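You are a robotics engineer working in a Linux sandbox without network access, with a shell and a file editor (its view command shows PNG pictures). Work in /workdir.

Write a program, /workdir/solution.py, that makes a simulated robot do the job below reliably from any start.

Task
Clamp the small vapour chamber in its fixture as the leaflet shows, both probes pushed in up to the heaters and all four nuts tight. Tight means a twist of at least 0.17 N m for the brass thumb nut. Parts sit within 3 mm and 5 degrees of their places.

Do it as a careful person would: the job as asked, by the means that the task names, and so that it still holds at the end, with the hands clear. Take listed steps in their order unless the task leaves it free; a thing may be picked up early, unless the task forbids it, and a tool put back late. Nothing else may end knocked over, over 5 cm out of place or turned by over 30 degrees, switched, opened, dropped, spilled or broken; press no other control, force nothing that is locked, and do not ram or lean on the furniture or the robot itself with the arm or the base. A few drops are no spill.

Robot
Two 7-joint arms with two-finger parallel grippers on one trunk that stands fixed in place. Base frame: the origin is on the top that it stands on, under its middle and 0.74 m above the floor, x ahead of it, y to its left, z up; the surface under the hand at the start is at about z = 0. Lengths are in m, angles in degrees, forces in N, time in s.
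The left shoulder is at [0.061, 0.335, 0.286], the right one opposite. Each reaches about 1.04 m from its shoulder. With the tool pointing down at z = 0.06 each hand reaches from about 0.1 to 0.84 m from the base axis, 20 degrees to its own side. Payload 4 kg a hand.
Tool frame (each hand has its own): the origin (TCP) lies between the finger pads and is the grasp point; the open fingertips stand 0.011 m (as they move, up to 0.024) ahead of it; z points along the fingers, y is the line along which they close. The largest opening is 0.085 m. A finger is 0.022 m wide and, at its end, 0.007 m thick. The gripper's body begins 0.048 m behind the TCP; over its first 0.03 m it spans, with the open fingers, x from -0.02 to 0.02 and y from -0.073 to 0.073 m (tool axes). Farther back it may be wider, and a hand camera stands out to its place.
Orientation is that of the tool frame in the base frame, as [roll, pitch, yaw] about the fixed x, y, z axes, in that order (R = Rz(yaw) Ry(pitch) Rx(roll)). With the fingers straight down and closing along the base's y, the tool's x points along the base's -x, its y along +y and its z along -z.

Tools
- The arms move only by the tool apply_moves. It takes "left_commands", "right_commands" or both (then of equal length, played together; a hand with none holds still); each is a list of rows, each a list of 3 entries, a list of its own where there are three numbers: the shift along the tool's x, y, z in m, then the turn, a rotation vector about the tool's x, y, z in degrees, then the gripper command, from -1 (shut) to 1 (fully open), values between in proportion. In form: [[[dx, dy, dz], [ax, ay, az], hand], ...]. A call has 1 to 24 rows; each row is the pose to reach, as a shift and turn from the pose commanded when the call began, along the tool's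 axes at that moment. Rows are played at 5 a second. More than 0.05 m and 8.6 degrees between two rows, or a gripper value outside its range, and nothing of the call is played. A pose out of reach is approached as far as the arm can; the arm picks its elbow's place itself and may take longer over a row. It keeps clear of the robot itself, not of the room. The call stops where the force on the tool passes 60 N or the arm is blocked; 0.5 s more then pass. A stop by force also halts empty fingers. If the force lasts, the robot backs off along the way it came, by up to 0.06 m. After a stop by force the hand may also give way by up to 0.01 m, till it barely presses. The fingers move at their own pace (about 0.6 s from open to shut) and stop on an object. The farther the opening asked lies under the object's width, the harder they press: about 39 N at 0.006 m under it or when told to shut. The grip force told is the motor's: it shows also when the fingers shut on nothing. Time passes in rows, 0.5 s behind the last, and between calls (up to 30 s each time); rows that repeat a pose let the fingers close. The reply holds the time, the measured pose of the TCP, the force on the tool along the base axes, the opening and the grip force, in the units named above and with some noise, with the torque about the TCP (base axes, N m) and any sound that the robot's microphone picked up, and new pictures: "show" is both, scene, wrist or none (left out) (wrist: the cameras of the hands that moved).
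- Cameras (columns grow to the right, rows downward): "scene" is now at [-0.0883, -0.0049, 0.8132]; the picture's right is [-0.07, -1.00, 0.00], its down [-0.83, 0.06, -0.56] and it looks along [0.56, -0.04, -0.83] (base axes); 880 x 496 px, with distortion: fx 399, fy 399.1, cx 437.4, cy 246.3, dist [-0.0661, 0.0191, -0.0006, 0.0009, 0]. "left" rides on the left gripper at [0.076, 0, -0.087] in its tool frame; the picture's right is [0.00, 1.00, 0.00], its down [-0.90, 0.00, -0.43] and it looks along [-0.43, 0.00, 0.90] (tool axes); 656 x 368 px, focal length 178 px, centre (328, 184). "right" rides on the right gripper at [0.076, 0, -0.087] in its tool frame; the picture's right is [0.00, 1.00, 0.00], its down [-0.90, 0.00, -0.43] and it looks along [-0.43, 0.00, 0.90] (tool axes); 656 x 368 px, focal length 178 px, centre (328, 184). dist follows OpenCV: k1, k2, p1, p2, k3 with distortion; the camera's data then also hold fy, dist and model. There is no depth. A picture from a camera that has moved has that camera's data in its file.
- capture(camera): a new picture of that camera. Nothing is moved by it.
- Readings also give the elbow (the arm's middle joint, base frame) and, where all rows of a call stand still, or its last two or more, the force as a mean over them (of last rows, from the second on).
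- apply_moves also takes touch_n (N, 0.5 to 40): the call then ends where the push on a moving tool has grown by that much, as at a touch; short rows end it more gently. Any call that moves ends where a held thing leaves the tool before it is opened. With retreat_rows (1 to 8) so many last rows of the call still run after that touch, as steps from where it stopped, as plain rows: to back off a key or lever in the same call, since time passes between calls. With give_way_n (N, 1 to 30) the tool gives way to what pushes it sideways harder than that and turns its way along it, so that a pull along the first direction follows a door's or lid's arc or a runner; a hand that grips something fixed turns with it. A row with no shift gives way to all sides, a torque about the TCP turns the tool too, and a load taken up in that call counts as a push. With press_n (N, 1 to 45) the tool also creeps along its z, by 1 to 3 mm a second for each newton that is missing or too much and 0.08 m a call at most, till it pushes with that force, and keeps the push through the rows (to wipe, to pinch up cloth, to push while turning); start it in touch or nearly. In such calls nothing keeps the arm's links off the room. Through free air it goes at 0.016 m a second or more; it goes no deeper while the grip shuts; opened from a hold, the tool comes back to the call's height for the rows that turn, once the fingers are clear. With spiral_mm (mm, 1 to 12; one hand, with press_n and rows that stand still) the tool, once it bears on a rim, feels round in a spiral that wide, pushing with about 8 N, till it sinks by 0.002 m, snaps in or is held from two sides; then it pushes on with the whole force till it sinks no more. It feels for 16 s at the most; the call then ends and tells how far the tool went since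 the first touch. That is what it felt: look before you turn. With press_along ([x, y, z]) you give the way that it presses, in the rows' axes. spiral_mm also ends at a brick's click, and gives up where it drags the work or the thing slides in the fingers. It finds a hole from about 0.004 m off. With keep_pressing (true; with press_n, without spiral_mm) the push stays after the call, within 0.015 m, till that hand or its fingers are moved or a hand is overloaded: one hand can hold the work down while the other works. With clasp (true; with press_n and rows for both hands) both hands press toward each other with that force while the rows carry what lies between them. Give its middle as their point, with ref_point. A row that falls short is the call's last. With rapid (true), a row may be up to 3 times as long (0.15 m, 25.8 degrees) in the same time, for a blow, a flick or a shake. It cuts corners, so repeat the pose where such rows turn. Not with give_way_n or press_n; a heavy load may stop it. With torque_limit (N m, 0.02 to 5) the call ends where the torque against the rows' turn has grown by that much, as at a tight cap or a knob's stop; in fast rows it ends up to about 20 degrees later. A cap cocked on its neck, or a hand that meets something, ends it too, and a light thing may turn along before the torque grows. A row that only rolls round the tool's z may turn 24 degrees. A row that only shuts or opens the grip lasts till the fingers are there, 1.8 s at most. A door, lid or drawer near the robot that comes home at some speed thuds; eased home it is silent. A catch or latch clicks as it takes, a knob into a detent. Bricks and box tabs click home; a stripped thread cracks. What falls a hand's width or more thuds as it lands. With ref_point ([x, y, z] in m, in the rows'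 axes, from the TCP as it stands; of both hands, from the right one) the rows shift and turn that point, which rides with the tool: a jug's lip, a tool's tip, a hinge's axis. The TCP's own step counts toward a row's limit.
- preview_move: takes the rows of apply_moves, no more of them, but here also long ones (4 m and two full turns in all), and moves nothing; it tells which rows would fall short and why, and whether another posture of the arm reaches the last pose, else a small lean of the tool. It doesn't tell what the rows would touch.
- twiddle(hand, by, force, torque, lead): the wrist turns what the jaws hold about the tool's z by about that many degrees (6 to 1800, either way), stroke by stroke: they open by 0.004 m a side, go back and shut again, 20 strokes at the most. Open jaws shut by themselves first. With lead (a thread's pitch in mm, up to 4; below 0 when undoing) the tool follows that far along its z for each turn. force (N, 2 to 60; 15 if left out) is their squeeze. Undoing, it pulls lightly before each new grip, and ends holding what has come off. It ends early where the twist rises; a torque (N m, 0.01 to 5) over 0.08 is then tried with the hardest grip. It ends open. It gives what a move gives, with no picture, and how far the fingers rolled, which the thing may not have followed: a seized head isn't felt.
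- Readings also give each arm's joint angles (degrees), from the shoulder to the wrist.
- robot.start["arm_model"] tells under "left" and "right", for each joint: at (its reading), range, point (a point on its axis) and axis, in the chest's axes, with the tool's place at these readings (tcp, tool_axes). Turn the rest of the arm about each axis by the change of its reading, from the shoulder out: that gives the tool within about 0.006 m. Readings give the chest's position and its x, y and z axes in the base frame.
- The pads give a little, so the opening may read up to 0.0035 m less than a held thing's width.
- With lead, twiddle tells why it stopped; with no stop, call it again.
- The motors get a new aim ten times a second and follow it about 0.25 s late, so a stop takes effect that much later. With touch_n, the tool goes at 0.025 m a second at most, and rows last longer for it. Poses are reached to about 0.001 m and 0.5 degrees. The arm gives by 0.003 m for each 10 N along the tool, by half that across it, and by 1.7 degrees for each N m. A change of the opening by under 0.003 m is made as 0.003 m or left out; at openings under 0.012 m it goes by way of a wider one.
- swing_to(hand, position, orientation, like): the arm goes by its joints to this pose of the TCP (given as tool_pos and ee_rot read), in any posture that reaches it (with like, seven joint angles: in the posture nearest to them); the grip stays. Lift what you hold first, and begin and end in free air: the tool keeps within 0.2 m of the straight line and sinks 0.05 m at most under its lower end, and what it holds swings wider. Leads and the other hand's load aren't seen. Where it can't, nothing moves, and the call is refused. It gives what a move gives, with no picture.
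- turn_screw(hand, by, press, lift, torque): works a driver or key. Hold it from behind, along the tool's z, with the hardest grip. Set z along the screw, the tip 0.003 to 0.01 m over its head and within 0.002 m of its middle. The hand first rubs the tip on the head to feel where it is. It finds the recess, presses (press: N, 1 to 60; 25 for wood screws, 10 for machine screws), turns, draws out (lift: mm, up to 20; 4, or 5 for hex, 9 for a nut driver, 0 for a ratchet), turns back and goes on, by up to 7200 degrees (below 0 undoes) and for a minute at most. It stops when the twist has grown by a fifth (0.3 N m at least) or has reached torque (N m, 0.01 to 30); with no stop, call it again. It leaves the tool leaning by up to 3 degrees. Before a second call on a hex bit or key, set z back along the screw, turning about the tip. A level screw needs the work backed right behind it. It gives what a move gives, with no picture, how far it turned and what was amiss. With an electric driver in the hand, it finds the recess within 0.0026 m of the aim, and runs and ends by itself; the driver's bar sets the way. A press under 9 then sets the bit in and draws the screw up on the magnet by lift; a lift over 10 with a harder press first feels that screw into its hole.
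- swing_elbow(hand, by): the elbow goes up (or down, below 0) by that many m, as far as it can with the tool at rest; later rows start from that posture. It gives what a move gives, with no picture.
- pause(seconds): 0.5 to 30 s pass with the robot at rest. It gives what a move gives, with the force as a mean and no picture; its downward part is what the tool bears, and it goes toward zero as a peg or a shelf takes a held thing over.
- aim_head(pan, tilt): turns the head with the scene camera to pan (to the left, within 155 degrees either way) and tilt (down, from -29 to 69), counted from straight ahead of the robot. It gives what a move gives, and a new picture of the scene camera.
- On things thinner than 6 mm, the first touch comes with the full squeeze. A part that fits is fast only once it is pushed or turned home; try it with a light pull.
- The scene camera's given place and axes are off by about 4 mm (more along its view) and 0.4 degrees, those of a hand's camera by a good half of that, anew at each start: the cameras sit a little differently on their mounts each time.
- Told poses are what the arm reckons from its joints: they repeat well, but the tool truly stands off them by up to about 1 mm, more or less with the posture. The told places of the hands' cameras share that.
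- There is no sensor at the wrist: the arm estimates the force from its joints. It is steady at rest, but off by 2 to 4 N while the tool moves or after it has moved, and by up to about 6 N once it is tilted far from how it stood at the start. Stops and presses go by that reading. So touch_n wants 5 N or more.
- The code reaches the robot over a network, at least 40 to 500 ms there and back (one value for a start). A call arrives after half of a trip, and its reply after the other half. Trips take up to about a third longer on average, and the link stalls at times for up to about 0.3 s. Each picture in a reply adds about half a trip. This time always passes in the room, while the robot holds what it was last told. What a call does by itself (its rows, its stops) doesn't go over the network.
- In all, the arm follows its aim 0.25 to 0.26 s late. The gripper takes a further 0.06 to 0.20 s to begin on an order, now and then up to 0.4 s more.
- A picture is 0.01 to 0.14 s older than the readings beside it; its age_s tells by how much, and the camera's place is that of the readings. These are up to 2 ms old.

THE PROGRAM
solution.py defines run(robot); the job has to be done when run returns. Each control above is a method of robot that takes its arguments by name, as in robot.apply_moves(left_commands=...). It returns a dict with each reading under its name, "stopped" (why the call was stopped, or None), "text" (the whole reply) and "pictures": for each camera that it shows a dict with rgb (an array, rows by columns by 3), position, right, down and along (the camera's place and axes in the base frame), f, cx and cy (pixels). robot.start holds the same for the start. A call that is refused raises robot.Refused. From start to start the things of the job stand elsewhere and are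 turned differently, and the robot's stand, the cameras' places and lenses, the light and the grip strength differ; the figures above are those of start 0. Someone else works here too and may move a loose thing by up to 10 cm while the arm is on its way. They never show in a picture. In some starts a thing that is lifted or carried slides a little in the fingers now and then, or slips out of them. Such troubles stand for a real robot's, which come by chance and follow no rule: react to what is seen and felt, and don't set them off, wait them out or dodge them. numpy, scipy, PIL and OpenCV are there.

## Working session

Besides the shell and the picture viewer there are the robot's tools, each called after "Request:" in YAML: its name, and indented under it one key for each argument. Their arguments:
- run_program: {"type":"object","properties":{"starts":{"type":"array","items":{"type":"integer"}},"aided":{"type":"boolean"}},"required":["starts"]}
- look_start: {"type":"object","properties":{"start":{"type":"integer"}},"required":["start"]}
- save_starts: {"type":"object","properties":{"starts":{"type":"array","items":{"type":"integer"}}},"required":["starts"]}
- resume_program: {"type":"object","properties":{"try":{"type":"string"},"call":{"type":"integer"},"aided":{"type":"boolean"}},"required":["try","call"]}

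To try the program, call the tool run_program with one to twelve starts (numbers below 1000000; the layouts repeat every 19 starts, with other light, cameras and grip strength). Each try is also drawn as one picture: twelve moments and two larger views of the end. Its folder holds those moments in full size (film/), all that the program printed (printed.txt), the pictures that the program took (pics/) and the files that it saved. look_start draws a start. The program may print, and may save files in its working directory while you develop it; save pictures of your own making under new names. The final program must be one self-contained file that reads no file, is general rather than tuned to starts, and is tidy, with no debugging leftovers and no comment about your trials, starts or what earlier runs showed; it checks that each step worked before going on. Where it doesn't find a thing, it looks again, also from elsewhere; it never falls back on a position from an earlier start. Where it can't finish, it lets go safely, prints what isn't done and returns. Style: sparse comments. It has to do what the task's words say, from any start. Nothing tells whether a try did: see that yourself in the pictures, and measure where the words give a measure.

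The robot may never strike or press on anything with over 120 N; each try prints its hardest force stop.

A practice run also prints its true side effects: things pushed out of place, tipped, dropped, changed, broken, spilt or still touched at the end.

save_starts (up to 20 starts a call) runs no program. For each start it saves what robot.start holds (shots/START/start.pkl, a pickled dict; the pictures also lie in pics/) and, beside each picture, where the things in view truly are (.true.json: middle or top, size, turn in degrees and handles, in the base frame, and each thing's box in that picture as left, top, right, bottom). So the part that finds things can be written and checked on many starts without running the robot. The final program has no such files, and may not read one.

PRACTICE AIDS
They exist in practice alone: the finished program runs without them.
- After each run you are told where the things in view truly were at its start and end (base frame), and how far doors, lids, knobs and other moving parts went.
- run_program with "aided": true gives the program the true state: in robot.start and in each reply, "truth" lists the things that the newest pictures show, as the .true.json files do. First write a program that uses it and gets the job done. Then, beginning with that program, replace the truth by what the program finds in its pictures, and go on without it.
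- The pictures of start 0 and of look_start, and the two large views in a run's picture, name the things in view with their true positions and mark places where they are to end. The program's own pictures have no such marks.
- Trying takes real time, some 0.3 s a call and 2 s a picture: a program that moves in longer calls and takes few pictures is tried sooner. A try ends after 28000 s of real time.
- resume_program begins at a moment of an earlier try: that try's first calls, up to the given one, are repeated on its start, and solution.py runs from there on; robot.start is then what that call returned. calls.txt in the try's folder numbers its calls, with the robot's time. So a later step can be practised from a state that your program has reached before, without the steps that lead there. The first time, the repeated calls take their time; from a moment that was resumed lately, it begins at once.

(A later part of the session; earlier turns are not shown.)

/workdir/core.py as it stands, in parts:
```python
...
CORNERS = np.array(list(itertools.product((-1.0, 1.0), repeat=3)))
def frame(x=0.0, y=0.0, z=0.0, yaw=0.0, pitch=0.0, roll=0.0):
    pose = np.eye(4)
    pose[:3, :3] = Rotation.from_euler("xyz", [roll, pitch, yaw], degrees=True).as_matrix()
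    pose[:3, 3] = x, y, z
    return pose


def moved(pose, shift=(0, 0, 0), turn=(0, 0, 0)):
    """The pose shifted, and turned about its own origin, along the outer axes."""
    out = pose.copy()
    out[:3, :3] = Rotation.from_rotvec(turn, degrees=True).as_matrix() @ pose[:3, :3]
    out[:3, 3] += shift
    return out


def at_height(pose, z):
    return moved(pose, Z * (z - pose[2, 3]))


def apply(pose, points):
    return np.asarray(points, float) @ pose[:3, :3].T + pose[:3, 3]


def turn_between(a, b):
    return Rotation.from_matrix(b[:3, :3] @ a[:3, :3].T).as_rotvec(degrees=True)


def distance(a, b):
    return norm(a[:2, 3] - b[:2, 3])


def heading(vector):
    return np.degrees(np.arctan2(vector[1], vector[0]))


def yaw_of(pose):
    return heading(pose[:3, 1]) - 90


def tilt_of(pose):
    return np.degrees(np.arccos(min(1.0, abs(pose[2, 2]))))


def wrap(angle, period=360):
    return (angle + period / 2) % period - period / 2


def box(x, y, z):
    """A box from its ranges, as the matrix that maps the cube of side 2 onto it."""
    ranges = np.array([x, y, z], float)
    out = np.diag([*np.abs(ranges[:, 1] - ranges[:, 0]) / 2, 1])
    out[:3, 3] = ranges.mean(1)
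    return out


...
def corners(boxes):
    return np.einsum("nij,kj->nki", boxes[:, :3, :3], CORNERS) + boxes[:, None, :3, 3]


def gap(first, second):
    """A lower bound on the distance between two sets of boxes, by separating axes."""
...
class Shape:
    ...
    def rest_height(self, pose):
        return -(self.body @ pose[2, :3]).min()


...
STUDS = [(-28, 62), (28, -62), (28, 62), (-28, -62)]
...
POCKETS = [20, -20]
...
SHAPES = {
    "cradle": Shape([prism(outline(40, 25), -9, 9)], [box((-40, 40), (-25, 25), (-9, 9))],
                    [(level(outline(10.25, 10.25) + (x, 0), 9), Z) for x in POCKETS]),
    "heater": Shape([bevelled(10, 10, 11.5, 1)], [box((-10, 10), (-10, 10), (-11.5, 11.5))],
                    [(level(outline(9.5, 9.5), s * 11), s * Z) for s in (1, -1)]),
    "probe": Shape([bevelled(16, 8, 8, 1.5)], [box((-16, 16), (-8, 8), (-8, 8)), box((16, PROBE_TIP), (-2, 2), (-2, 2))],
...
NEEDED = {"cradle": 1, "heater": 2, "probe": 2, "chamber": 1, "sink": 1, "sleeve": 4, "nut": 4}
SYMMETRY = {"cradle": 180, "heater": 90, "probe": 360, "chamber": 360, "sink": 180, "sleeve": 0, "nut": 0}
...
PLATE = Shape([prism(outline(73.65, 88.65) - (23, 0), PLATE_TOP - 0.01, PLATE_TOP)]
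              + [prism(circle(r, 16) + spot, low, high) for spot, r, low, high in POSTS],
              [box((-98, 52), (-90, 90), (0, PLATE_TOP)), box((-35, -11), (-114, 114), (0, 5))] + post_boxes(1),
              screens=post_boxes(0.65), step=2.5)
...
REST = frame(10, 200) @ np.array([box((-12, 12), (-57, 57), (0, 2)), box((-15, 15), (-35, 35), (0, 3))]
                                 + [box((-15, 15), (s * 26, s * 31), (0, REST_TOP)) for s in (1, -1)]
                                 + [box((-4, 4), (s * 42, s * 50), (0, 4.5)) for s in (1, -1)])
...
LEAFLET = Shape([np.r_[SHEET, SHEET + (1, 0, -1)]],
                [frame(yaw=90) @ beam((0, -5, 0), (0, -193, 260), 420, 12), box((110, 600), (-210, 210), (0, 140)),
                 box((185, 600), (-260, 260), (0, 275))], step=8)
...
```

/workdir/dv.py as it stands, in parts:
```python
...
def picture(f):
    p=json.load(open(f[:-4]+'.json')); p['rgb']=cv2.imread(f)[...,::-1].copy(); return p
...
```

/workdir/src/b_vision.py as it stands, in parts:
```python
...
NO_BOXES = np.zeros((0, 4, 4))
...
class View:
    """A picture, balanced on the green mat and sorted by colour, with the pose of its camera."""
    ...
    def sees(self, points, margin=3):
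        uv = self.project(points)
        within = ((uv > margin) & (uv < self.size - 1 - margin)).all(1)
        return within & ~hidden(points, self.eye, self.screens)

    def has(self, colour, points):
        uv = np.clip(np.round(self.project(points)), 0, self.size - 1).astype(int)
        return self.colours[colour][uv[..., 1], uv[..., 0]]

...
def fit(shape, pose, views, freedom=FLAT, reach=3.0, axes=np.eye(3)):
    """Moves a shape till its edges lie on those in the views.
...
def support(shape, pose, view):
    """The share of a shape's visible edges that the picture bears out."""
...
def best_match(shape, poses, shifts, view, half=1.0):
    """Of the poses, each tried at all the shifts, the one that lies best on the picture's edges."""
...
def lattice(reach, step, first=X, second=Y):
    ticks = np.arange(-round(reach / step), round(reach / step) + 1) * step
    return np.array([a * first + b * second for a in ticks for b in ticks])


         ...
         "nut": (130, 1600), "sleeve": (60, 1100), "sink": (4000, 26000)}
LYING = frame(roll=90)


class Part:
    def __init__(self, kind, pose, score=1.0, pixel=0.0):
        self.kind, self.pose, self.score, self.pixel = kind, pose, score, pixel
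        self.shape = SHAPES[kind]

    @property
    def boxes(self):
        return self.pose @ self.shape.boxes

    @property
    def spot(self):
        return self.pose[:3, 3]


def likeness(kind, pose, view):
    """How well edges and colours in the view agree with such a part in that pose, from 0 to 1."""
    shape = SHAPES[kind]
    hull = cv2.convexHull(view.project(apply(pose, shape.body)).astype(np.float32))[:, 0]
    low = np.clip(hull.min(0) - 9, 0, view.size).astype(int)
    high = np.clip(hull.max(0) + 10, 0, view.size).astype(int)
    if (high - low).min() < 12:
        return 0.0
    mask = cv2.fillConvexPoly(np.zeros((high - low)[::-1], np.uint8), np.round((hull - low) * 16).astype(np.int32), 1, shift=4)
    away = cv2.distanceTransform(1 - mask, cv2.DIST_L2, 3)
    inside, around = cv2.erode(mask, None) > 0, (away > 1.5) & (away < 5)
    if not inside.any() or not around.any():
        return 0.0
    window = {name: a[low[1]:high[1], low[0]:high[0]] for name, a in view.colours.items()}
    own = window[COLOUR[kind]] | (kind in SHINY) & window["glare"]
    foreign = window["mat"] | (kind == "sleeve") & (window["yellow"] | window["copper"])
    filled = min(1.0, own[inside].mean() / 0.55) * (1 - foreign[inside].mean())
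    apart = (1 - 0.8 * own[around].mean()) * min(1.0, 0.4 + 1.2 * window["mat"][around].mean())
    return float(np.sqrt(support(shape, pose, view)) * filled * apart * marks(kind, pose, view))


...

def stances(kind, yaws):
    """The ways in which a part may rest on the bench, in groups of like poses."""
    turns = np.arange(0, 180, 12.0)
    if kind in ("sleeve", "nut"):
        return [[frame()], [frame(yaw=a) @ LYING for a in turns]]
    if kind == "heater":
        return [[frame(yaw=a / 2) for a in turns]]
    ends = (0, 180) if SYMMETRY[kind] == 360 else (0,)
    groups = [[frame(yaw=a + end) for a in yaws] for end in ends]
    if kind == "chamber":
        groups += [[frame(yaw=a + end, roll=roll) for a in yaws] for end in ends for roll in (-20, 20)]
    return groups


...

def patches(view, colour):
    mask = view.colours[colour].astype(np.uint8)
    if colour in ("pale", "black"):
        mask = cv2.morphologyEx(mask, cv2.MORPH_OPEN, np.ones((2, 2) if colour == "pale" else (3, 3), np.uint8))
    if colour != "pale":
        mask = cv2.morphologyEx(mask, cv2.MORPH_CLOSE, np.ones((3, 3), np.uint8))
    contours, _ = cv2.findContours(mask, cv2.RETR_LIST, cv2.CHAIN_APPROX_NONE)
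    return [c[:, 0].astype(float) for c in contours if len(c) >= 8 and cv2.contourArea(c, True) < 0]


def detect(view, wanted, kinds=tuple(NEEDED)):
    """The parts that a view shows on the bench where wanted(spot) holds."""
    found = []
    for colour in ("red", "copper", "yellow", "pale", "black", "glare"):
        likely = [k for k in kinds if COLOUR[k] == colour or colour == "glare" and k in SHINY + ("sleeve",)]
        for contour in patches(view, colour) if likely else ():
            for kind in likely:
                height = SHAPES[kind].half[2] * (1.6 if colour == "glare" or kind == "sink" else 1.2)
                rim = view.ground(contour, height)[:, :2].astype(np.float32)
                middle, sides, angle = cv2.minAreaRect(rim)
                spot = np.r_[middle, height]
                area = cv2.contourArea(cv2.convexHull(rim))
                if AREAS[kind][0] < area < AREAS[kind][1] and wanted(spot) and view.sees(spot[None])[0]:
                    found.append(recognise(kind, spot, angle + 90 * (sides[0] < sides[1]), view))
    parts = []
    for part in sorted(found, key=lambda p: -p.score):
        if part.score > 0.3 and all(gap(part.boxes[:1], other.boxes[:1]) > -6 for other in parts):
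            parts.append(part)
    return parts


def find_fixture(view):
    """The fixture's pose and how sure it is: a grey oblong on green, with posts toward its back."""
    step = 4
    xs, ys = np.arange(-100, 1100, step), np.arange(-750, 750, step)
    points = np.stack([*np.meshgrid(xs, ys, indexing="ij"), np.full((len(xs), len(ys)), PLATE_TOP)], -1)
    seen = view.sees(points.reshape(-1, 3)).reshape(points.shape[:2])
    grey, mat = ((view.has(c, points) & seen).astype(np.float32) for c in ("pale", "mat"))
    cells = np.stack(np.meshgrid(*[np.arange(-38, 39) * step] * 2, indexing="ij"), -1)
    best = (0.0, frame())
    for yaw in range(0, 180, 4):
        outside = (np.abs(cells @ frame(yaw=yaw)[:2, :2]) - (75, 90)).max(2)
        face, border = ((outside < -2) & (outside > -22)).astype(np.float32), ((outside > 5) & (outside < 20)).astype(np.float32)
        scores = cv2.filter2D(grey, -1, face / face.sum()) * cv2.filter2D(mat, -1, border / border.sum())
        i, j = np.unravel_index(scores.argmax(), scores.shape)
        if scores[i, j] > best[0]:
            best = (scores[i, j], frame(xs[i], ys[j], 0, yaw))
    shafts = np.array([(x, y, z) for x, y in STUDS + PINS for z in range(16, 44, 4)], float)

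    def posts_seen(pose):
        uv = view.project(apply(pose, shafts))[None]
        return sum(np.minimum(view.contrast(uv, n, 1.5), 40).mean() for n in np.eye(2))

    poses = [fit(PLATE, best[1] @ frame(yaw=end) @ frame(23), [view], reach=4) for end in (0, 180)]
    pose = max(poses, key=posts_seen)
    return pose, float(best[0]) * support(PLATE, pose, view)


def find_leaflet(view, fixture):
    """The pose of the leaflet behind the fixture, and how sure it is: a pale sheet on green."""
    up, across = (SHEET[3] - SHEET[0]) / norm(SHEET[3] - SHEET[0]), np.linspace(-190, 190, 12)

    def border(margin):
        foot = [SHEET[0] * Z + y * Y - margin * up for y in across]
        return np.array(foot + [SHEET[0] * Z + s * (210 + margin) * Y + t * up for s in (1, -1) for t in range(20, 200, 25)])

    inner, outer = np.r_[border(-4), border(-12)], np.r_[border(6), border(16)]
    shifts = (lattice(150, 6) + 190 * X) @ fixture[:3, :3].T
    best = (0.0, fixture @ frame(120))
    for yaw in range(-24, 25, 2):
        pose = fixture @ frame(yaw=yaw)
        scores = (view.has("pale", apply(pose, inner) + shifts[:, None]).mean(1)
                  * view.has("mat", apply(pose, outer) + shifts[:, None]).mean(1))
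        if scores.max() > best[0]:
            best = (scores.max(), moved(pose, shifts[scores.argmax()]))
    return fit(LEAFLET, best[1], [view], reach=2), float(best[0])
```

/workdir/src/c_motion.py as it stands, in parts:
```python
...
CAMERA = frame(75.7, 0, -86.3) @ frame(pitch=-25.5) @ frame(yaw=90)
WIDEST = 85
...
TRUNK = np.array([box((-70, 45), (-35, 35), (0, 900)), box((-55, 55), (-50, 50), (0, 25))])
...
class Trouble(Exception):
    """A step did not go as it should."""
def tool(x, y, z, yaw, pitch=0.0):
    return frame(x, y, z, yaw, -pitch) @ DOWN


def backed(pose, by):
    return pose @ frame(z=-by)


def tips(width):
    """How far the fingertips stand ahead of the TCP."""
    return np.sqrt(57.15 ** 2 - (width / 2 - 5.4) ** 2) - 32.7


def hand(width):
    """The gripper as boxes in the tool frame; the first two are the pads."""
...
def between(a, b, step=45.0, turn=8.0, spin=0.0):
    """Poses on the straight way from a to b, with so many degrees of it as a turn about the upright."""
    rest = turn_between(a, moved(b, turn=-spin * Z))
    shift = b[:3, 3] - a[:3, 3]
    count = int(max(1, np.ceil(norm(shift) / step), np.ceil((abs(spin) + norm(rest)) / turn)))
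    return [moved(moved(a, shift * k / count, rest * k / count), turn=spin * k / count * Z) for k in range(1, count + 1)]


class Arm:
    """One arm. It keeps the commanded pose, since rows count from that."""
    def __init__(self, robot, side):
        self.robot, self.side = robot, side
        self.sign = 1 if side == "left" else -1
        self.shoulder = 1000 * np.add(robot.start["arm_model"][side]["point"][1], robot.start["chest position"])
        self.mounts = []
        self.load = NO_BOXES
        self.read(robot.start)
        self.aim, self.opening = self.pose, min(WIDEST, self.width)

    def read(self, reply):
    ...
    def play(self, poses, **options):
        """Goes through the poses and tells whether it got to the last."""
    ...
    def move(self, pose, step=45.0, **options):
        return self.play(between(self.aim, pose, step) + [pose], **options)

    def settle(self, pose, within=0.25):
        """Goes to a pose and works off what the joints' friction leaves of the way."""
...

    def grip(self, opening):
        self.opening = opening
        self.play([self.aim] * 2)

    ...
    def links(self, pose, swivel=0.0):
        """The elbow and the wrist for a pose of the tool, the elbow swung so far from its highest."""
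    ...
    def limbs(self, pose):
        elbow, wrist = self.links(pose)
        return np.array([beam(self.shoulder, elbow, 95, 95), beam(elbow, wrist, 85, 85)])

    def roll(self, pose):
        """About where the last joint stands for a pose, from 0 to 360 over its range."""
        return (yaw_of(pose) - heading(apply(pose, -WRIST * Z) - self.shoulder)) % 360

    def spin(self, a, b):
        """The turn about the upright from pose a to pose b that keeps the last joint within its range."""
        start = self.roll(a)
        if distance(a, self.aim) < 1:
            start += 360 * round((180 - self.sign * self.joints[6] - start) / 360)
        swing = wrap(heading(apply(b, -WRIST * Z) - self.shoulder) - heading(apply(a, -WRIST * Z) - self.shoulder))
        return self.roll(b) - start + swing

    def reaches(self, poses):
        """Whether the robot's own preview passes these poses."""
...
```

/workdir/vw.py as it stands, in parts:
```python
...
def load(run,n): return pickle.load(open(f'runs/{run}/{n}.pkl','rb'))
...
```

View /workdir/tmp/a.png

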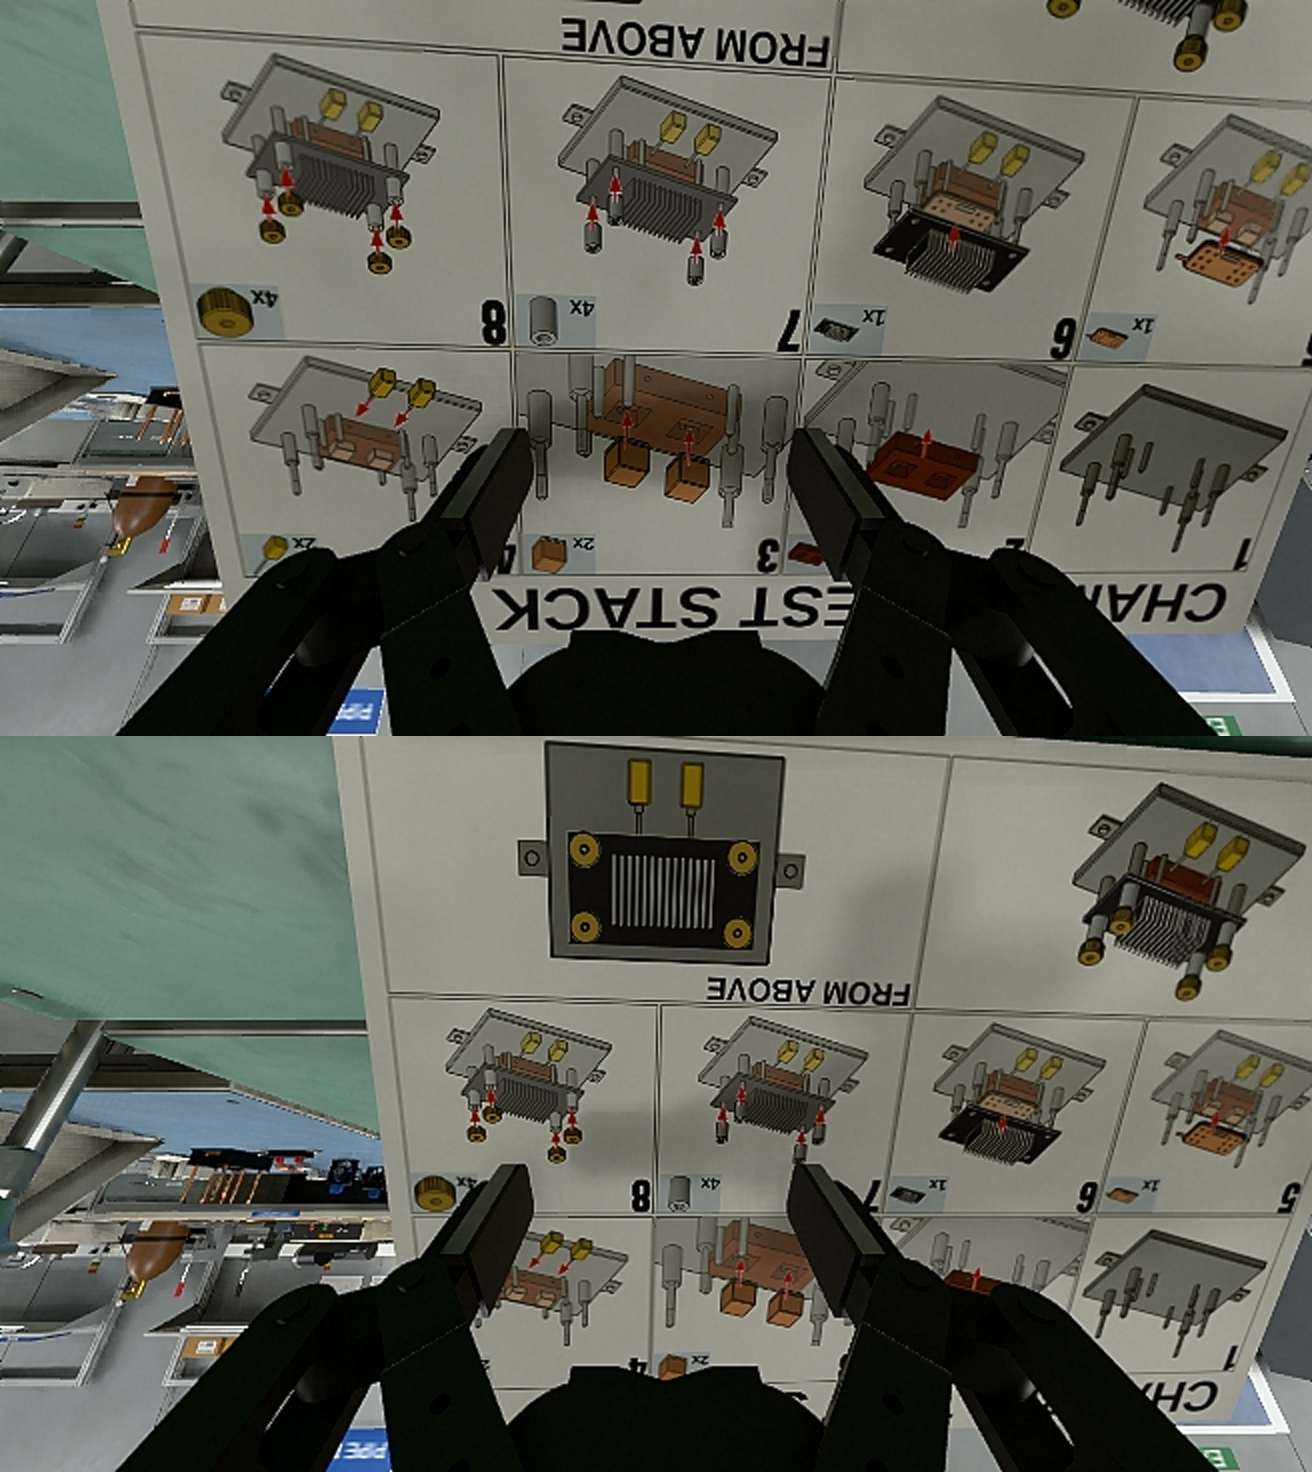

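```bash
cd /workdir && cp -r src tmp/src_v1 && python3 - <<'E'
import re
p='src/b_vision.py'; s=open(p).read()
a=s.index('class Part:'); b=s.index('def likeness')
s=s[:a]+'''class Part:
    """A part as last seen: how sure that was, and the size of a pixel on it."""

    def __init__(self, kind, pose, score=1.0, pixel=1.0):
        self.kind, self.pose, self.score, self.pixel = kind, pose, score, pixel
        self.shape = SHAPES[kind]

    @property
    def boxes(self):
        return self.pose @ self.shape.boxes

    @property
    def spot(self):
        return self.pose[:3, 3]

    def shows_in(self, view):
        return view.sees(apply(self.pose, self.shape.half * CORNERS[1::2])).all()

    def overlaps(self, other):
        doubt = 4 * max(self.pixel, other.pixel)
        if self.kind == other.kind:
            return distance(self.pose, other.pose) < self.shape.half[:2].min() + doubt
        return any((np.abs(apply(inv(a.pose), b.spot))[:2] < a.shape.half[:2] + doubt).all()
                   for a, b in ((self, other), (other, self)))


'''+s[b:]
a=s.index('def stances'); b=s.index('def patches')
s=s[:a]+'''def stances(kind, yaws, close):
    """The ways in which a part may rest, in groups of like poses. Toppled ones are told only from close by."""
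    turns = np.arange(0, 180, 12.0)
    toppled = [[frame(yaw=a) @ LYING for a in turns]] * close
    if kind in ("sleeve", "nut"):
        return [[frame()]] + toppled
    if kind == "heater":
        return [[frame(yaw=a / 2) for a in turns]] + toppled
    ends = (0, 180) if SYMMETRY[kind] == 360 else (0,)
    groups = [[frame(yaw=a + end) for a in yaws] for end in ends]
    if kind == "chamber":
        groups += [[frame(yaw=a + end, roll=roll) for a in yaws] for end in ends for roll in (-20, 20)]
    return groups


def recognise(kind, spot, yaw, view, floor=0.0):
    """The best reading of a patch at that spot as a part of this kind."""
    shape = SHAPES[kind]
    pixel = view.pixel(spot)
    size = shape.half.max()
    shifts = lattice(max(4.0, 2 * pixel, 0.2 * size), max(0.9 * pixel, 0.035 * size))
    best = None
    for group in stances(kind, yaw + np.arange(-12, 13, 4.0), int(pixel < CLOSE)):
        poses = [moved(p, (spot[0], spot[1], floor + shape.rest_height(p))) for p in group]
        pose = fit(shape, best_match(shape, poses, shifts, view), [view], steady(kind, poses[0]), 2)
        score = likeness(kind, pose, view) * (1 if tilt_of(pose) < 1 else 0.85)
        if best is None or score > best.score:
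            best = Part(kind, pose, score, pixel)
    return best


def steady(kind, pose):
    """The freedom of a part that rests on a level top."""
    return (20, 20, 0, 0, 0, 20 * (SYMMETRY[kind] > 0 or tilt_of(pose) > 45))


'''+s[b:]
s=s.replace('LYING = frame(roll=90)\n','LYING = frame(roll=90)\nCLOSE = 1.3\n')
s=s.replace('all(gap(part.boxes[:1], other.boxes[:1]) > -6 for other in parts)','not any(part.overlaps(other) for other in parts)')
a=s.index('def find_fixture'); b=s.index('def find_leaflet')
f=s[a:b]
f=f.replace('''"""The fixture's pose and how sure it is: a grey oblong on green, with posts toward its back."""''','''"""The fixture's two poses, since its front is hard to tell, and how sure they are: a grey oblong on green."""''')
f=f[:f.index('    shafts =')]+'''    return [fit(PLATE, best[1] @ frame(yaw=end) @ frame(23), [view], reach=4) for end in (0, 180)], float(best[0])


'''
s=s[:a]+f+s[b:]
open(p,'w').write(s)
E
cat > src/d_plan.py <<'E'


# ---------------------------------------------------------------- planning

# How a part is held: the hand's yaw on it, where the fingertips go, and the width between them.
GRIPS = {
    "cradle": [(0, (0, 0, -4), 50), (90, (0, 0, -4), 80)],
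    "heater": [(0, (x, 0, 4.5), 20) for x in (0, 2.5, -2.5)],
    "probe": [(180, (0, 0, -5), 16), (0, (0, 0, -5), 16)],
    "chamber": [(0, (0, 0, -1.8), 50), (180, (0, 0, -1.8), 50), (90, (0, -2.5, -1.8), 80), (-90, (0, -2.5, -1.8), 80)],
    "sink": [(0, (0, 0, 10), 49), (90, (0, 0, 10), 76)],
    "sleeve": [(0, (0, 0, 0), 16)],
    "nut": [(0, (0, 0, -3), 25)],
}
STAND_OFF = 48


class Grasp:
    """A way to hold a part: offset is the tool's pose in the part's frame."""

    def __init__(self, kind, yaw, spot, width, pitch):
        self.width, self.pitch = width, pitch
        self.opening = min(WIDEST, width + 10)
        self.release = min(WIDEST, width + 5)
        low = spot[2] - 11 * abs(np.sin(np.radians(pitch)))
        bottom = {"chamber": -1.8, "sink": 7}.get(kind, 2 - SHAPES[kind].half[2])
        self.offset = backed(tool(*(spot + max(0, bottom - low) * Z), yaw, pitch), tips(width))


def twins(kind, pose):
    """The poses in which a part looks the same."""
    flips = {"probe": (0, 90, 180, 270), "heater": (0, 180), "sleeve": (0, 180), "nut": (0, 180)}.get(kind, (0,))
    poses = [pose @ frame(roll=b) @ frame(yaw=a) for a in range(0, 360, SYMMETRY[kind] or 15) for b in flips]
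    return [p for p in poses if p[2, 2] > -0.2]


def clearance(arm, pose, opening, room, load=NO_BOXES):
    """The room left around the hand, its load and the arm's links."""
    boxes = pose @ hand(opening)
    heights = corners(boxes)[..., 2]
    table = heights[4:].min() if heights.min() > -0.8 else -1.0
    return min(gap(np.r_[boxes, pose @ load], room), table, gap(arm.limbs(pose), room) - 10)


def strain(arm, pose, opening, room):
    """The cost of working at a pose and coming there along the tool; infinite where that is not possible."""
    if pose[2, 2] > -0.55 or arm.slack(pose) < 0:
        return np.inf
    slack = min(arm.slack(pose), arm.slack(backed(pose, STAND_OFF)))
    free = clearance(arm, pose, opening, room)
    if slack < 0 or free < 0.3:
        return np.inf
    free = min([free] + [clearance(arm, backed(pose, by * STAND_OFF), opening, room) for by in (0.5, 1)])
    if free < 0.3:
        return np.inf
    return 12 / (free + 1) + 60 / (slack + 10) + max(0.0, abs(arm.roll(pose) - 180) - 130) / 25


def options(arm, kind, pose, grasp, opening, room):
    """The feasible ways to have a part at that pose in that grasp, as (cost, twin pose)."""
    costs = [(strain(arm, twin @ grasp.offset, opening, room), twin) for twin in twins(kind, pose)]
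    return [c for c in costs if c[0] < np.inf]


def vantages(arm, spot, height, room):
    """Tool poses from which the hand's camera looks at a spot from so high above it, the easiest first."""
    poses = []
    for pitch, yaw in itertools.product((0, 20, -20, 40), range(0, 360, 20)):
        pose = tool(0, 0, 0, yaw, pitch)
        sight = pose[:3, :3] @ (-0.25, 0, 1)
        pose[:3, 3] = spot + sight * height / sight[2] - pose[:3, :3] @ CAMERA[:3, 3]
        if arm.slack(pose) > 0 and clearance(arm, pose, WIDEST, room) > 15:
            poses.append((abs(pitch) / 5 + 60 / (arm.slack(pose) + 10) + abs(arm.roll(pose) - 180) / 100, pose))
    return [pose for _, pose in sorted(poses, key=lambda p: p[0])]


def routes(arm, goal, room):
    """Ways through free air from where the arm is to the goal, the plainest first."""
    start = arm.aim
    hub = arm.shoulder + (300, -arm.sign * 200, 0)
    ends = [clearance(arm, p, arm.opening, room, arm.load) for p in (start, goal)]
    least = min(0, arm.slack(start)) - 5

    def free(pose):
        needed = min([18] + [e + 0.3 * distance(pose, p) - 1 for e, p in zip(ends, (start, goal))])
        return arm.slack(pose) > least and clearance(arm, pose, arm.opening, room, arm.load) > needed

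    for by_hub, height in [(False, 0)] + [(b, h) for h in (100, 140, 200, 280, 360) for b in (False, True)]:
        first, last = (at_height(p, max(height, p[2, 3])) for p in (start, goal))
        stops = [first] + by_hub * [tool(*hub[:2], max(height, 160), yaw_of(p)) for p in (start, goal)] + [last]
        poses = between(start, first) if height > start[2, 3] + 1 else []
        for a, b in zip(stops, stops[1:]):
            poses += between(a, b, spin=arm.spin(a, b))
        poses += between(last, goal) if height > goal[2, 3] + 1 else []
        if all(free(p) for a, b in zip([start] + poses, poses) for p in between(a, b, 23, 9)):
            yield poses
E
cat > src/e_bench.py <<'E'


# ---------------------------------------------------------------- the bench

class Bench:
    """What is known of the bench: the fixture, the leaflet, the loose parts and the seats that are filled."""

    def __init__(self, fixture, leaflet):
        self.fixture, self.leaflet = fixture, leaflet
        self.loose, self.filled = [], []

    def built(self):
        """The fixture with all that has been fitted."""
        return self.fixture @ np.concatenate([PLATE.boxes, REST] + [seat @ SHAPES[kind].boxes for kind, seat in self.filled])

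    def room(self, without=None):
        return np.concatenate([self.built(), self.leaflet @ LEAFLET.boxes] + [p.boxes for p in self.loose if p is not without])

    def open_mat(self, spot):
        """Whether a loose part may lie at a spot."""
        x, y, _ = apply(inv(self.leaflet), spot)
        behind = x > 210 or x > 30 and abs(y) < 200
        x, y, _ = apply(inv(self.fixture), spot)
        on_fixture = abs(x + 23) < 75 and abs(y) < 90 or abs(x + 23) < 14 and abs(y) < 116
        return not behind and not on_fixture and x > -480 and abs(y) < 650 and 75 < norm(spot[:2]) < 1100

    def note(self, view):
        """Brings the list of loose parts up to date with a picture."""
        view.screens = np.concatenate([view.screens, self.built()[:1], self.leaflet @ LEAFLET.boxes[:1], TRUNK])
        left = [k for k in NEEDED if NEEDED[k] > sum(kind == k for kind, _ in self.filled)]
        found = detect(view, lambda spot: self.open_mat(spot) and view.pixel(spot) < 3.5, left)
        found = [p for p in found if p.kind == "chamber" or gap(p.boxes[:1], self.fixture @ REST) > -1]
        for part in found:
            part.pixel *= 1 if part.shows_in(view) else 2
        kept = []
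        for old in self.loose:
            if old.shows_in(view) and view.pixel(old.spot) < max(CLOSE, old.pixel):
                if view.has("mat", old.spot) or any(old.overlaps(new) for new in found):
                    continue
                old.score *= 0.6
            elif any(old.overlaps(new) and new.pixel < old.pixel for new in found):
                continue
            kept.append(old)
        self.loose = kept + [new for new in found if not any(new.overlaps(old) for old in kept)]

    def candidates(self, kind):
        """The loose parts of a kind, the surest first."""
        return sorted((p for p in self.loose if p.kind == kind and p.score > 0.3), key=lambda p: 0.1 * p.pixel - p.score)

    def free_spots(self):
        """Spots before and beside the fixture where a part can be set down, the nearest first."""
        room = self.room()
        spots = [apply(self.fixture, s) for s in sorted(lattice(320, 40) - 23 * X, key=lambda s: norm(s * (1, 0.8, 0))) if s[0] > -190]
        return [s for s in spots if self.open_mat(s) and gap(frame(*s)[None] @ box((-60, 60), (-60, 60), (0, 30)), room) > 20]
E
cat > src/f_job.py <<'E'


# ---------------------------------------------------------------- the job

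class Step:
    """A part's seat in the fixture, and how far it goes in from which side."""

    def __init__(self, name, kind, seat, depth, way=Z):
        self.name, self.kind, self.seat, self.depth, self.way = name, kind, seat, depth, way


NUT_SEAT = 87.5
STEPS = ([Step("cradle", "cradle", frame(0, 0, 21, 90), 35.5)]
         + [Step(f"heater {n}", "heater", frame(0, y, 29.5), 12) for n, y in enumerate(POCKETS, 1)]
         + [Step(f"probe {n}", "probe", frame(-73.5, y, 20.3), 16, -X) for n, y in enumerate(POCKETS, 1)]
         + [Step("chamber", "chamber", frame(0, 0, 43.25, -90), 6.5), Step("heat sink", "sink", frame(0, 0, 49, 90), 43)]
         + [Step(f"sleeve {n}", "sleeve", frame(x, y, 66), 35) for n, (x, y) in enumerate(STUDS, 1)]
         + [Step(f"nut {n}", "nut", frame(x, y, 94), 2.5) for n, (x, y) in enumerate(STUDS, 1)])
SAFE_HEIGHT = 370
TWIST = 0.3


class Plan:
    """An arm takes a part, as if it lay at pick, to place; direct tells that this is its seat."""

    def __init__(self, cost, arm, part, grasp, pick, place, direct):
        self.cost, self.arm, self.part, self.grasp = cost, arm, part, grasp
        self.pick, self.place, self.direct = pick, place, direct
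        self.held = inv(grasp.offset)


class Job:
    def __init__(self, robot):
        self.robot = robot
        self.arms = [Arm(robot, side) for side in ("left", "right")]
        self.active, self.bench = None, None
        self.fixtures = {}

    # ------------------------------------------------------------ getting about

    def room(self, arm, without=None):
        other = self.arms[arm is self.arms[0]]
        pose = other.home if other is self.active else other.aim
        boxes = np.r_[pose @ hand(WIDEST), other.limbs(pose)]
        return np.r_[boxes, self.bench.room(without)] if self.bench else boxes

    def go(self, arm, goal):
        """Takes an arm through free air to a pose, by another posture if need be."""
        if self.active not in (arm, None):
            self.park()
        self.active = arm
        if arm in self.fixtures:
            self.bench.fixture = self.fixtures[arm]
        for swung in (False, True):
            if swung:
                self.swing(arm, goal)
            for poses in itertools.islice(routes(arm, goal, self.room(arm)), 4):
                if arm.reaches(poses):
                    if arm.play(poses + [goal]):
                        return
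                    arm.check_load()
                    break
        raise Trouble(f"the {arm.side} arm finds no way")

    def swing(self, arm, goal):
        """Rises above everything and takes up a plain posture on the way to the goal."""
        hub = arm.shoulder[:2] + 380 * (goal[:2, 3] - arm.shoulder[:2]) / norm(goal[:2, 3] - arm.shoulder[:2])
        for spot in (arm.aim[:2, 3], (arm.aim[:2, 3] + hub) / 2, hub):
            high = moved(arm.aim, np.r_[spot, SAFE_HEIGHT] - arm.aim[:3, 3])
            if any(arm.reaches(poses) and arm.play(poses) for poses in itertools.islice(routes(arm, high, self.room(arm)), 3)):
                arm.swing(tool(*hub, SAFE_HEIGHT, yaw_of(goal)))
                return

    def park(self):
        if self.active:
            self.go(self.active, self.active.home)
        self.active = None

    # ------------------------------------------------------------ looking

    def scene(self, pan=None, tilt=None):
        self.park()
        reply = self.robot.capture(camera="scene") if pan is None else self.robot.aim_head(pan=pan, tilt=tilt)
        return View(reply["pictures"]["scene"], np.concatenate([np.r_[a.pose @ hand(a.width), a.limbs(a.pose)] for a in self.arms]))

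    def look(self, arm):
        view = arm.look()
        self.bench.note(view)
        return view

    def look_at(self, arm, spot, height, unlike=()):
        """A picture of a spot from above, taken from another side than the given ones."""
        for pose in vantages(arm, spot, height, self.room(arm)):
            if all(abs(wrap(yaw_of(pose) - yaw_of(view.tool))) > 75 for view in unlike):
                arm.opening = WIDEST
                self.go(arm, pose)
                return arm.look()
        raise Trouble(f"the {arm.side} hand cannot look there")

    def survey(self):
        for arm in self.arms:
            arm.move(at_height(arm.aim, SAFE_HEIGHT))
        for arm in self.arms:
            self.go(arm, arm.home)
        for aim in ((), (0, 60), (-35, 55), (35, 55), (0, 42)):
            scene = self.scene(*aim)
            poses, sure = find_fixture(scene)
            if sure > 0.45:
                break
        else:
            raise Trouble("the fixture is not to be seen")
        leaflets = [find_leaflet(scene, pose) for pose in poses]
        front = int(leaflets[1][1] > leaflets[0][1])
        self.bench = Bench(poses[front], leaflets[front][0])
        self.bench.note(scene)
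        for arm in self.arms:
            self.gauge(arm)

    def gauge(self, arm):
        """Measures the fixture with this arm's own camera, from three sides."""
        pose, views = self.bench.fixture, []
        for height in (300, 215, 215):
            views.append(self.look_at(arm, apply(pose, -23 * X), height, views))
            if len(views) == 1:
                guesses = [pose @ frame(yaw=a) for a in (-3, -1.5, 0, 1.5, 3)]
                pose = fit(PLATE, best_match(PLATE, guesses, lattice(30, 2), views[0]), views)
        pose = fit(PLATE, pose, views, (3, 3, 1, 0, 0, 2), reach=2)
        if min(support(PLATE, pose, view) for view in views) < 0.45:
            raise Trouble("the fixture cannot be measured")
        self.bench.fixture = self.fixtures[arm] = pose
        self.bench.leaflet = fit(LEAFLET, self.bench.leaflet, views, (10, 10, 0, 0, 0, 2), reach=6)
        for view in views:
            self.bench.note(view)

    def inspect(self, spot, height):
        """Looks for parts around a spot with whichever hand gets there."""
        for arm in sorted(self.arms, key=lambda a: norm(a.shoulder - spot) - 150 * (a is self.active)):
            try:
                return self.bench.note(self.look_at(arm, spot, height))
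            except Trouble:
                continue

    def search(self, kind, last=None):
        """Looks further and further afield till a part of this kind is known."""
        looks = [(self.inspect, last * (1, 1, 0), 280)] if last is not None else []
        looks += [(lambda *aim: self.bench.note(self.scene(*aim)), *aim) for aim in ((0, 60), (-35, 62), (35, 62), (0, 45))]
        spots = [apply(self.bench.fixture, (x, y, 0)) for y in (0, 200, -200, 400, -400) for x in (-170, 0, 170, -340)]
        looks += [(self.inspect, spot, 260) for spot in spots if self.bench.open_mat(spot)]
        for look, *where in looks:
            if self.bench.candidates(kind):
                return
            look(*where)
        if not self.bench.candidates(kind):
            raise Trouble(f"no {kind} is to be found")

    # ------------------------------------------------------------ planning

    def plan(self, part, step, arms):
        """The best way to seat a part, or else to set it down where it can be taken anew."""
        seat = self.bench.fixture @ step.seat
        pitches = (0,) if part.kind == "nut" else (0, 12, -12)
        plan = self.plan_between(part, [seat], pitches, arms, True)
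        if plan is None:
            places = [frame(*spot, yaw) @ frame(z=part.shape.rest_height(seat) + 1.25 * (part.kind == "chamber"))
                      for spot in self.bench.free_spots()[:12] for yaw in range(0, SYMMETRY[part.kind] or 1, 45)]
            for place in places:
                again = Part(part.kind, place)
                if self.plan_between(again, [seat], (0,), self.arms, True, part):
                    plan = self.plan_between(part, [place], (0, 12, -12, 24, -24, 36, -36, 48, -48), arms, False)
                if plan:
                    break
        return plan

    def plan_between(self, part, places, pitches, arms, direct, without=None):
        best = None
        for pitch, arm, grip in itertools.product(pitches, arms, GRIPS[part.kind]):
            base = abs(pitch) / 4 + 1.5 * (arm is not self.active)
            if best and best.cost < base + 1:
                continue
            grasp, room = Grasp(part.kind, *grip, pitch), self.room(arm, without or part)
            picks = options(arm, part.kind, part.pose, grasp, grasp.opening, room)
            puts = [o for place in places * bool(picks) for o in options(arm, part.kind, place, grasp, grasp.release, room)]
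            for (a, pick), (b, place) in itertools.product(picks, puts):
                cost = base + a + b + abs(arm.roll(pick @ grasp.offset) - arm.roll(place @ grasp.offset)) / 200
                if best is None or cost < best.cost:
                    best = Plan(cost, arm, part, grasp, pick, inv(self.bench.fixture) @ place, direct)
        return best

    # ------------------------------------------------------------ handling

    def approach(self, step):
        """Brings a hand over a part for this step, till a close look agrees with the plan."""
        last = None
        for _ in range(12):
            self.search(step.kind, last)
            wanted = NEEDED[step.kind] - sum(kind == step.kind for kind, _ in self.bench.filled)
            parts = self.bench.candidates(step.kind)[:wanted]
            if last is not None:
                parts.sort(key=lambda p: norm(p.spot - last))
            plan = next(filter(None, (self.plan(part, step, self.arms) for part in parts)), None)
            if plan is None:
                last = parts[0].spot
                self.inspect(last, 170)
                parts[0].score *= 0.6
                continue
            arm, last = plan.arm, plan.part.spot
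            arm.opening = min(WIDEST, max(55, plan.grasp.width + 30))
            self.go(arm, backed(plan.pick @ plan.grasp.offset, STAND_OFF))
            view = self.look(arm)
            for part in self.bench.candidates(step.kind):
                if part is plan.part:
                    part.score *= 0.6
                elif part.pixel < CLOSE and self.agrees(plan, part, view):
                    return plan
        raise Trouble(f"no {step.kind} can be taken")

    def agrees(self, plan, part, view):
        """Whether the plan suits a part as it is seen now; if so, the plan is brought up to date."""
        arm, kind = plan.arm, part.kind
        pose = fit(part.shape, moved(part.pose, self.bench.fixture[2, 3] * Z), [view], steady(kind, part.pose), 1.5)
        pick = min(twins(kind, pose), key=lambda p: norm(turn_between(p, plan.pick)))
        if distance(pick, plan.pick) > 8 or norm(turn_between(pick, plan.pick)) > 12:
            return False
        plan.part, plan.pick = part, pick
        return strain(arm, pick @ plan.grasp.offset, plan.grasp.opening, self.room(arm, part)) < np.inf

    def take(self, plan):
        arm, grasp = plan.arm, plan.grasp
        goal = plan.pick @ grasp.offset
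        arm.opening = grasp.opening
        arm.move(backed(goal, STAND_OFF - 8), 8)
        arm.feel(goal, 12)
        if norm(arm.pose[:3, 3] - goal[:3, 3]) > 2.5:
            raise Trouble(f"the fingers met something above the {plan.part.kind}")
        arm.settle(goal, 0.5)
        plan.held[[0, 2], 3] = (inv(arm.pose) @ plan.pick)[[0, 2], 3]
        arm.grip(0)
        if abs(arm.width - grasp.width) > 3.5:
            raise Trouble(f"the fingers closed to {arm.width:.0f} mm on the {plan.part.kind}")
        self.bench.loose.remove(plan.part)
        arm.load, arm.holding = plan.held @ plan.part.shape.boxes, arm.width
        arm.move(moved(arm.aim, 45 * Z), 15)
        arm.check_load()

    def check_hold(self, plan):
        """Looks how the part sits between the fingers."""
        view, shape = plan.arm.look(), plan.part.shape
        plan.arm.check_load()
        seen = inv(view.tool) @ fit(shape, view.tool @ plan.held, [view], (3, 1, 0, 0, 0, 0), 2, view.tool[:3, :3])
        plan.held[0, 3] += 0.6 * (seen - plan.held)[0, 3]

    def insert(self, plan, step):
        """Puts the held part into its seat, feeling for the bottom."""
        arm, fixture = plan.arm, self.fixtures[plan.arm]
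        seat, way = fixture @ plan.place, fixture[:3, :3] @ step.way
        hover = moved(seat @ inv(plan.held), way * (step.depth + 6))
        self.go(arm, moved(hover, 20 * Z))
        arm.move(hover, 10)
        for attempt in range(3):
            self.check_hold(plan)
            goal = seat @ inv(plan.held)
            arm.settle(moved(goal, way * (step.depth + 1.5)))
            end = moved(goal, (arm.aim - arm.pose)[:3, 3] - 3 * way)
            arm.feel(end, 8, 3.8)
            if (arm.pose - goal)[:3, 3] @ way > 1.5 and attempt:
                arm.play([arm.aim] * 3, press_n=12, spiral_mm=3, press_along=(-way @ arm.aim[:3, :3]).tolist())
            arm.check_load()
            if (arm.pose - goal)[:3, 3] @ way < 1.5:
                return
            arm.move(moved(arm.aim, way * ((hover - arm.aim)[:3, 3] @ way)), 8)
        raise Trouble(f"the {step.name} does not go in")

    def set_down(self, plan, place):
        arm = plan.arm
        goal = place @ inv(plan.held)
        self.go(arm, moved(goal, 45 * Z))
        arm.move(moved(goal, 8 * Z), 15)
        arm.feel(moved(goal, -2 * Z), 7)
        self.let_go(arm, plan.grasp.opening)
        self.bench.loose.append(Part(plan.part.kind, place))

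    def let_go(self, arm, opening):
        arm.load, arm.holding = NO_BOXES, 0
        arm.grip(opening)
        arm.move(backed(arm.aim, STAND_OFF), 10)

    def sits(self, step, view):
        """Whether a picture shows the part in its seat."""
        seat, shape = self.bench.fixture @ step.seat, SHAPES[step.kind]
        pose = fit(shape, seat, [view], (1, 1, 0, 0, 0, 1), 1.5)
        return support(shape, pose, view) > 0.3

    def screw(self, arm, step):
        """Runs a nut down its stud till it is tight on its sleeve."""
        arm.load, arm.holding = NO_BOXES, 0
        for _ in range(6):
            if arm.twiddle(1080, TWIST):
                return
        raise Trouble(f"the {step.name} does not get tight")

    def do(self, step):
        plan = self.approach(step)
        self.take(plan)
        if not plan.direct:
            return self.set_down(plan, self.bench.fixture @ plan.place)
        self.insert(plan, step)
        if step.kind == "nut":
            self.screw(plan.arm, step)
        self.let_go(plan.arm, max(plan.grasp.release, plan.arm.opening))
        if not self.sits(step, plan.arm.look()):
            raise Trouble(f"the {step.name} is not seen in its seat")
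        self.bench.filled.append((step.kind, step.seat))

    def recover(self):
        arm = self.active
        if arm:
            self.let_go(arm, min(WIDEST, max(arm.opening, arm.width + 8)))

    def work(self):
        self.survey()
        for done, step in enumerate(STEPS):
            for _ in range(6):
                try:
                    self.do(step)
                except Trouble as trouble:
                    print(f"{step.name}: {trouble}")
                    self.recover()
                if len(self.bench.filled) > done:
                    break
            else:
                raise Trouble(f"the {step.name} is not in place")


def run(robot):
    job = Job(robot)
    try:
        job.work()
        print("The stack is built and clamped.")
    except Trouble as trouble:
        print(f"Not finished: {trouble}.")
    job.park()
E
python3 - <<'E'
p='/workdir/src/c_motion.py'; s=open(p).read()
s=s.replace('''        self.load = NO_BOXES
        self.read''','''        self.load, self.holding = NO_BOXES, 0
        self.home = tool(230, self.sign * 600, 370, self.sign * 180)
        self.read''')
s=s.replace('''    def grip(self, opening):''','''    def feel(self, goal, force, near=1.0):
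        """Goes toward the goal till it is near or a touch has stopped it twice in one place."""
        for _ in range(5):
            start = self.pose[:3, 3]
            if self.move(goal, 4, touch_n=force) or min(norm(self.pose[:3, 3] - start) / 0.8,
                                                        norm((goal - self.pose)[:3, 3]) / near) < 1:
                break

    def check_load(self):
        if self.width < self.holding - 4:
            self.load, self.holding = NO_BOXES, 0
            raise Trouble("the part has slipped out of the fingers")

    def swing(self, pose):
        like = [-self.sign * 10 + self.sign * heading(pose[:3, 3] - self.shoulder), 20, 0, 95, 0, 65, self.sign * (180 - self.roll(pose))]
        angles = Rotation.from_matrix(pose[:3, :3]).as_euler("xyz", degrees=True)
        try:
            self.read(self.robot.swing_to(hand=self.side, position=(pose[:3, 3] / 1000).tolist(), orientation=angles.tolist(), like=like))
        except self.robot.Refused:
            return
        self.aim = self.pose

    def twiddle(self, by, torque):
        """Turns a nut clockwise and tells whether the twist rose to the torque."""
        self.read(self.robot.twiddle(hand=self.side, by=by, lead=1.0, torque=torque))
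        self.aim, self.opening = self.pose, self.width
        return "rose to the torque" in self.reply["text"]

    def grip(self, opening):''')
open(p,'w').write(s)
E
python3 - <<'E'
import pickle,numpy as np
np.set_printoptions(precision=3,suppress=True)
for i in (0,6,13):
    d=pickle.load(open(f'/workdir/shots/{i}/start.pkl','rb'))
    for s in 'left','right': print(s,d[s+'_tool_pos'],d[s+'_ee_rot'],d[s+'_joint angles'],d[s+'_elbow'])
for s in 'left','right':
    m=d['arm_model'][s]; print(m['range']); print(np.array(m['axis'])[:3], np.array(m['point'])[:2])
print(d.keys())
E
cat runs/013_start6/calls.txt | head -20
```

```text
left [0.4457, 0.1106, 0.2961] [-179.9, -0.1, 180.0] [7.2, 22.6, -32.9, 84.1, 12.3, 76.9, 139.3] [0.2179, 0.3169, 0.6749]
right [0.4698, -0.2734, 0.3196] [180.0, 0.0, 180.0] [-34.3, 26.5, -64.9, 85.7, 24.0, 82.9, 148.8] [0.206, -0.4401, 0.665]
left [0.4897, 0.4723, 0.3577] [179.9, 0.0, -179.9] [15.1, 24.0, 53.7, 75.0, -19.1, 90.2, -144.1] [0.2319, 0.292, 0.6678]
right [0.4534, -0.0748, 0.2961] [180.0, 0.0, -179.9] [20.5, 24.0, -19.0, 79.4, 7.8, 77.8, 140.5] [0.221, -0.2759, 0.671]
left [0.4968, 0.2202, 0.2998] [180.0, 0.0, -180.0] [-24.9, 35.4, -69.3, 81.7, 33.0, 85.2, 136.7] [0.273, 0.4391, 0.6321]
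right [0.4147, -0.199, 0.3637] [179.9, 0.0, -180.0] [-26.1, 17.8, -63.2, 84.9, 15.9, 86.9, 143.2] [0.1669, -0.3921, 0.6879]
[[-175.0, 175.0], [-126.0, 126.0], [-175.0, 175.0], [2.0, 145.0], [-175.0, 175.0], [-117.0, 117.0], [-175.0, 175.0]]
[[ 0.     0.    -1.   ]
 [-0.422  0.907  0.   ]
 [ 0.525  0.244  0.815]] [[ 0.06   0.33  -0.128]
 [ 0.058  0.335  0.   ]]
[[-175.0, 175.0], [-126.0, 126.0], [-175.0, 175.0], [2.0, 145.0], [-175.0, 175.0], [-117.0, 117.0], [-175.0, 175.0]]
[[ 0.     0.     1.   ]
 [ 0.441  0.898  0.   ]
 [-0.275  0.135 -0.952]] [[ 0.06  -0.33  -0.128]
 [ 0.058 -0.335  0.   ]]
dict_keys(['stopped', 'text', 'time', 'left_tool_pos', 'left_ee_rot', 'left_force', 'left_moment', 'left_gripper_width', 'left_finger_force', 'left_joint angles', 'left_elbow', 'right_tool_pos', 'right_ee_rot', 'right_force', 'right_moment', 'right_gripper_width', 'right_finger_force', 'right_joint angles', 'right_elbow', 'chest position', 'chest axes', 'head pan, tilt', 'pictures', 'arm_model'])
1 1.0 s preview_move
2 5.6 s apply_moves
3 6.9 s apply_moves
4 7.0 s preview_move
5 11.5 s apply_moves
6 16.2 s apply_moves
7 17.0 s apply_moves
8 17.0 s capture
9 17.3 s preview_move
10 20.1 s apply_moves
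11 20.1 s capture
12 20.3 s preview_move
13 23.4 s apply_moves
14 23.5 s capture
15 23.8 s preview_move
16 27.3 s apply_moves
17 27.4 s preview_move
18 31.2 s apply_moves
19 31.2 s capture
20 31.5 s preview_move
```

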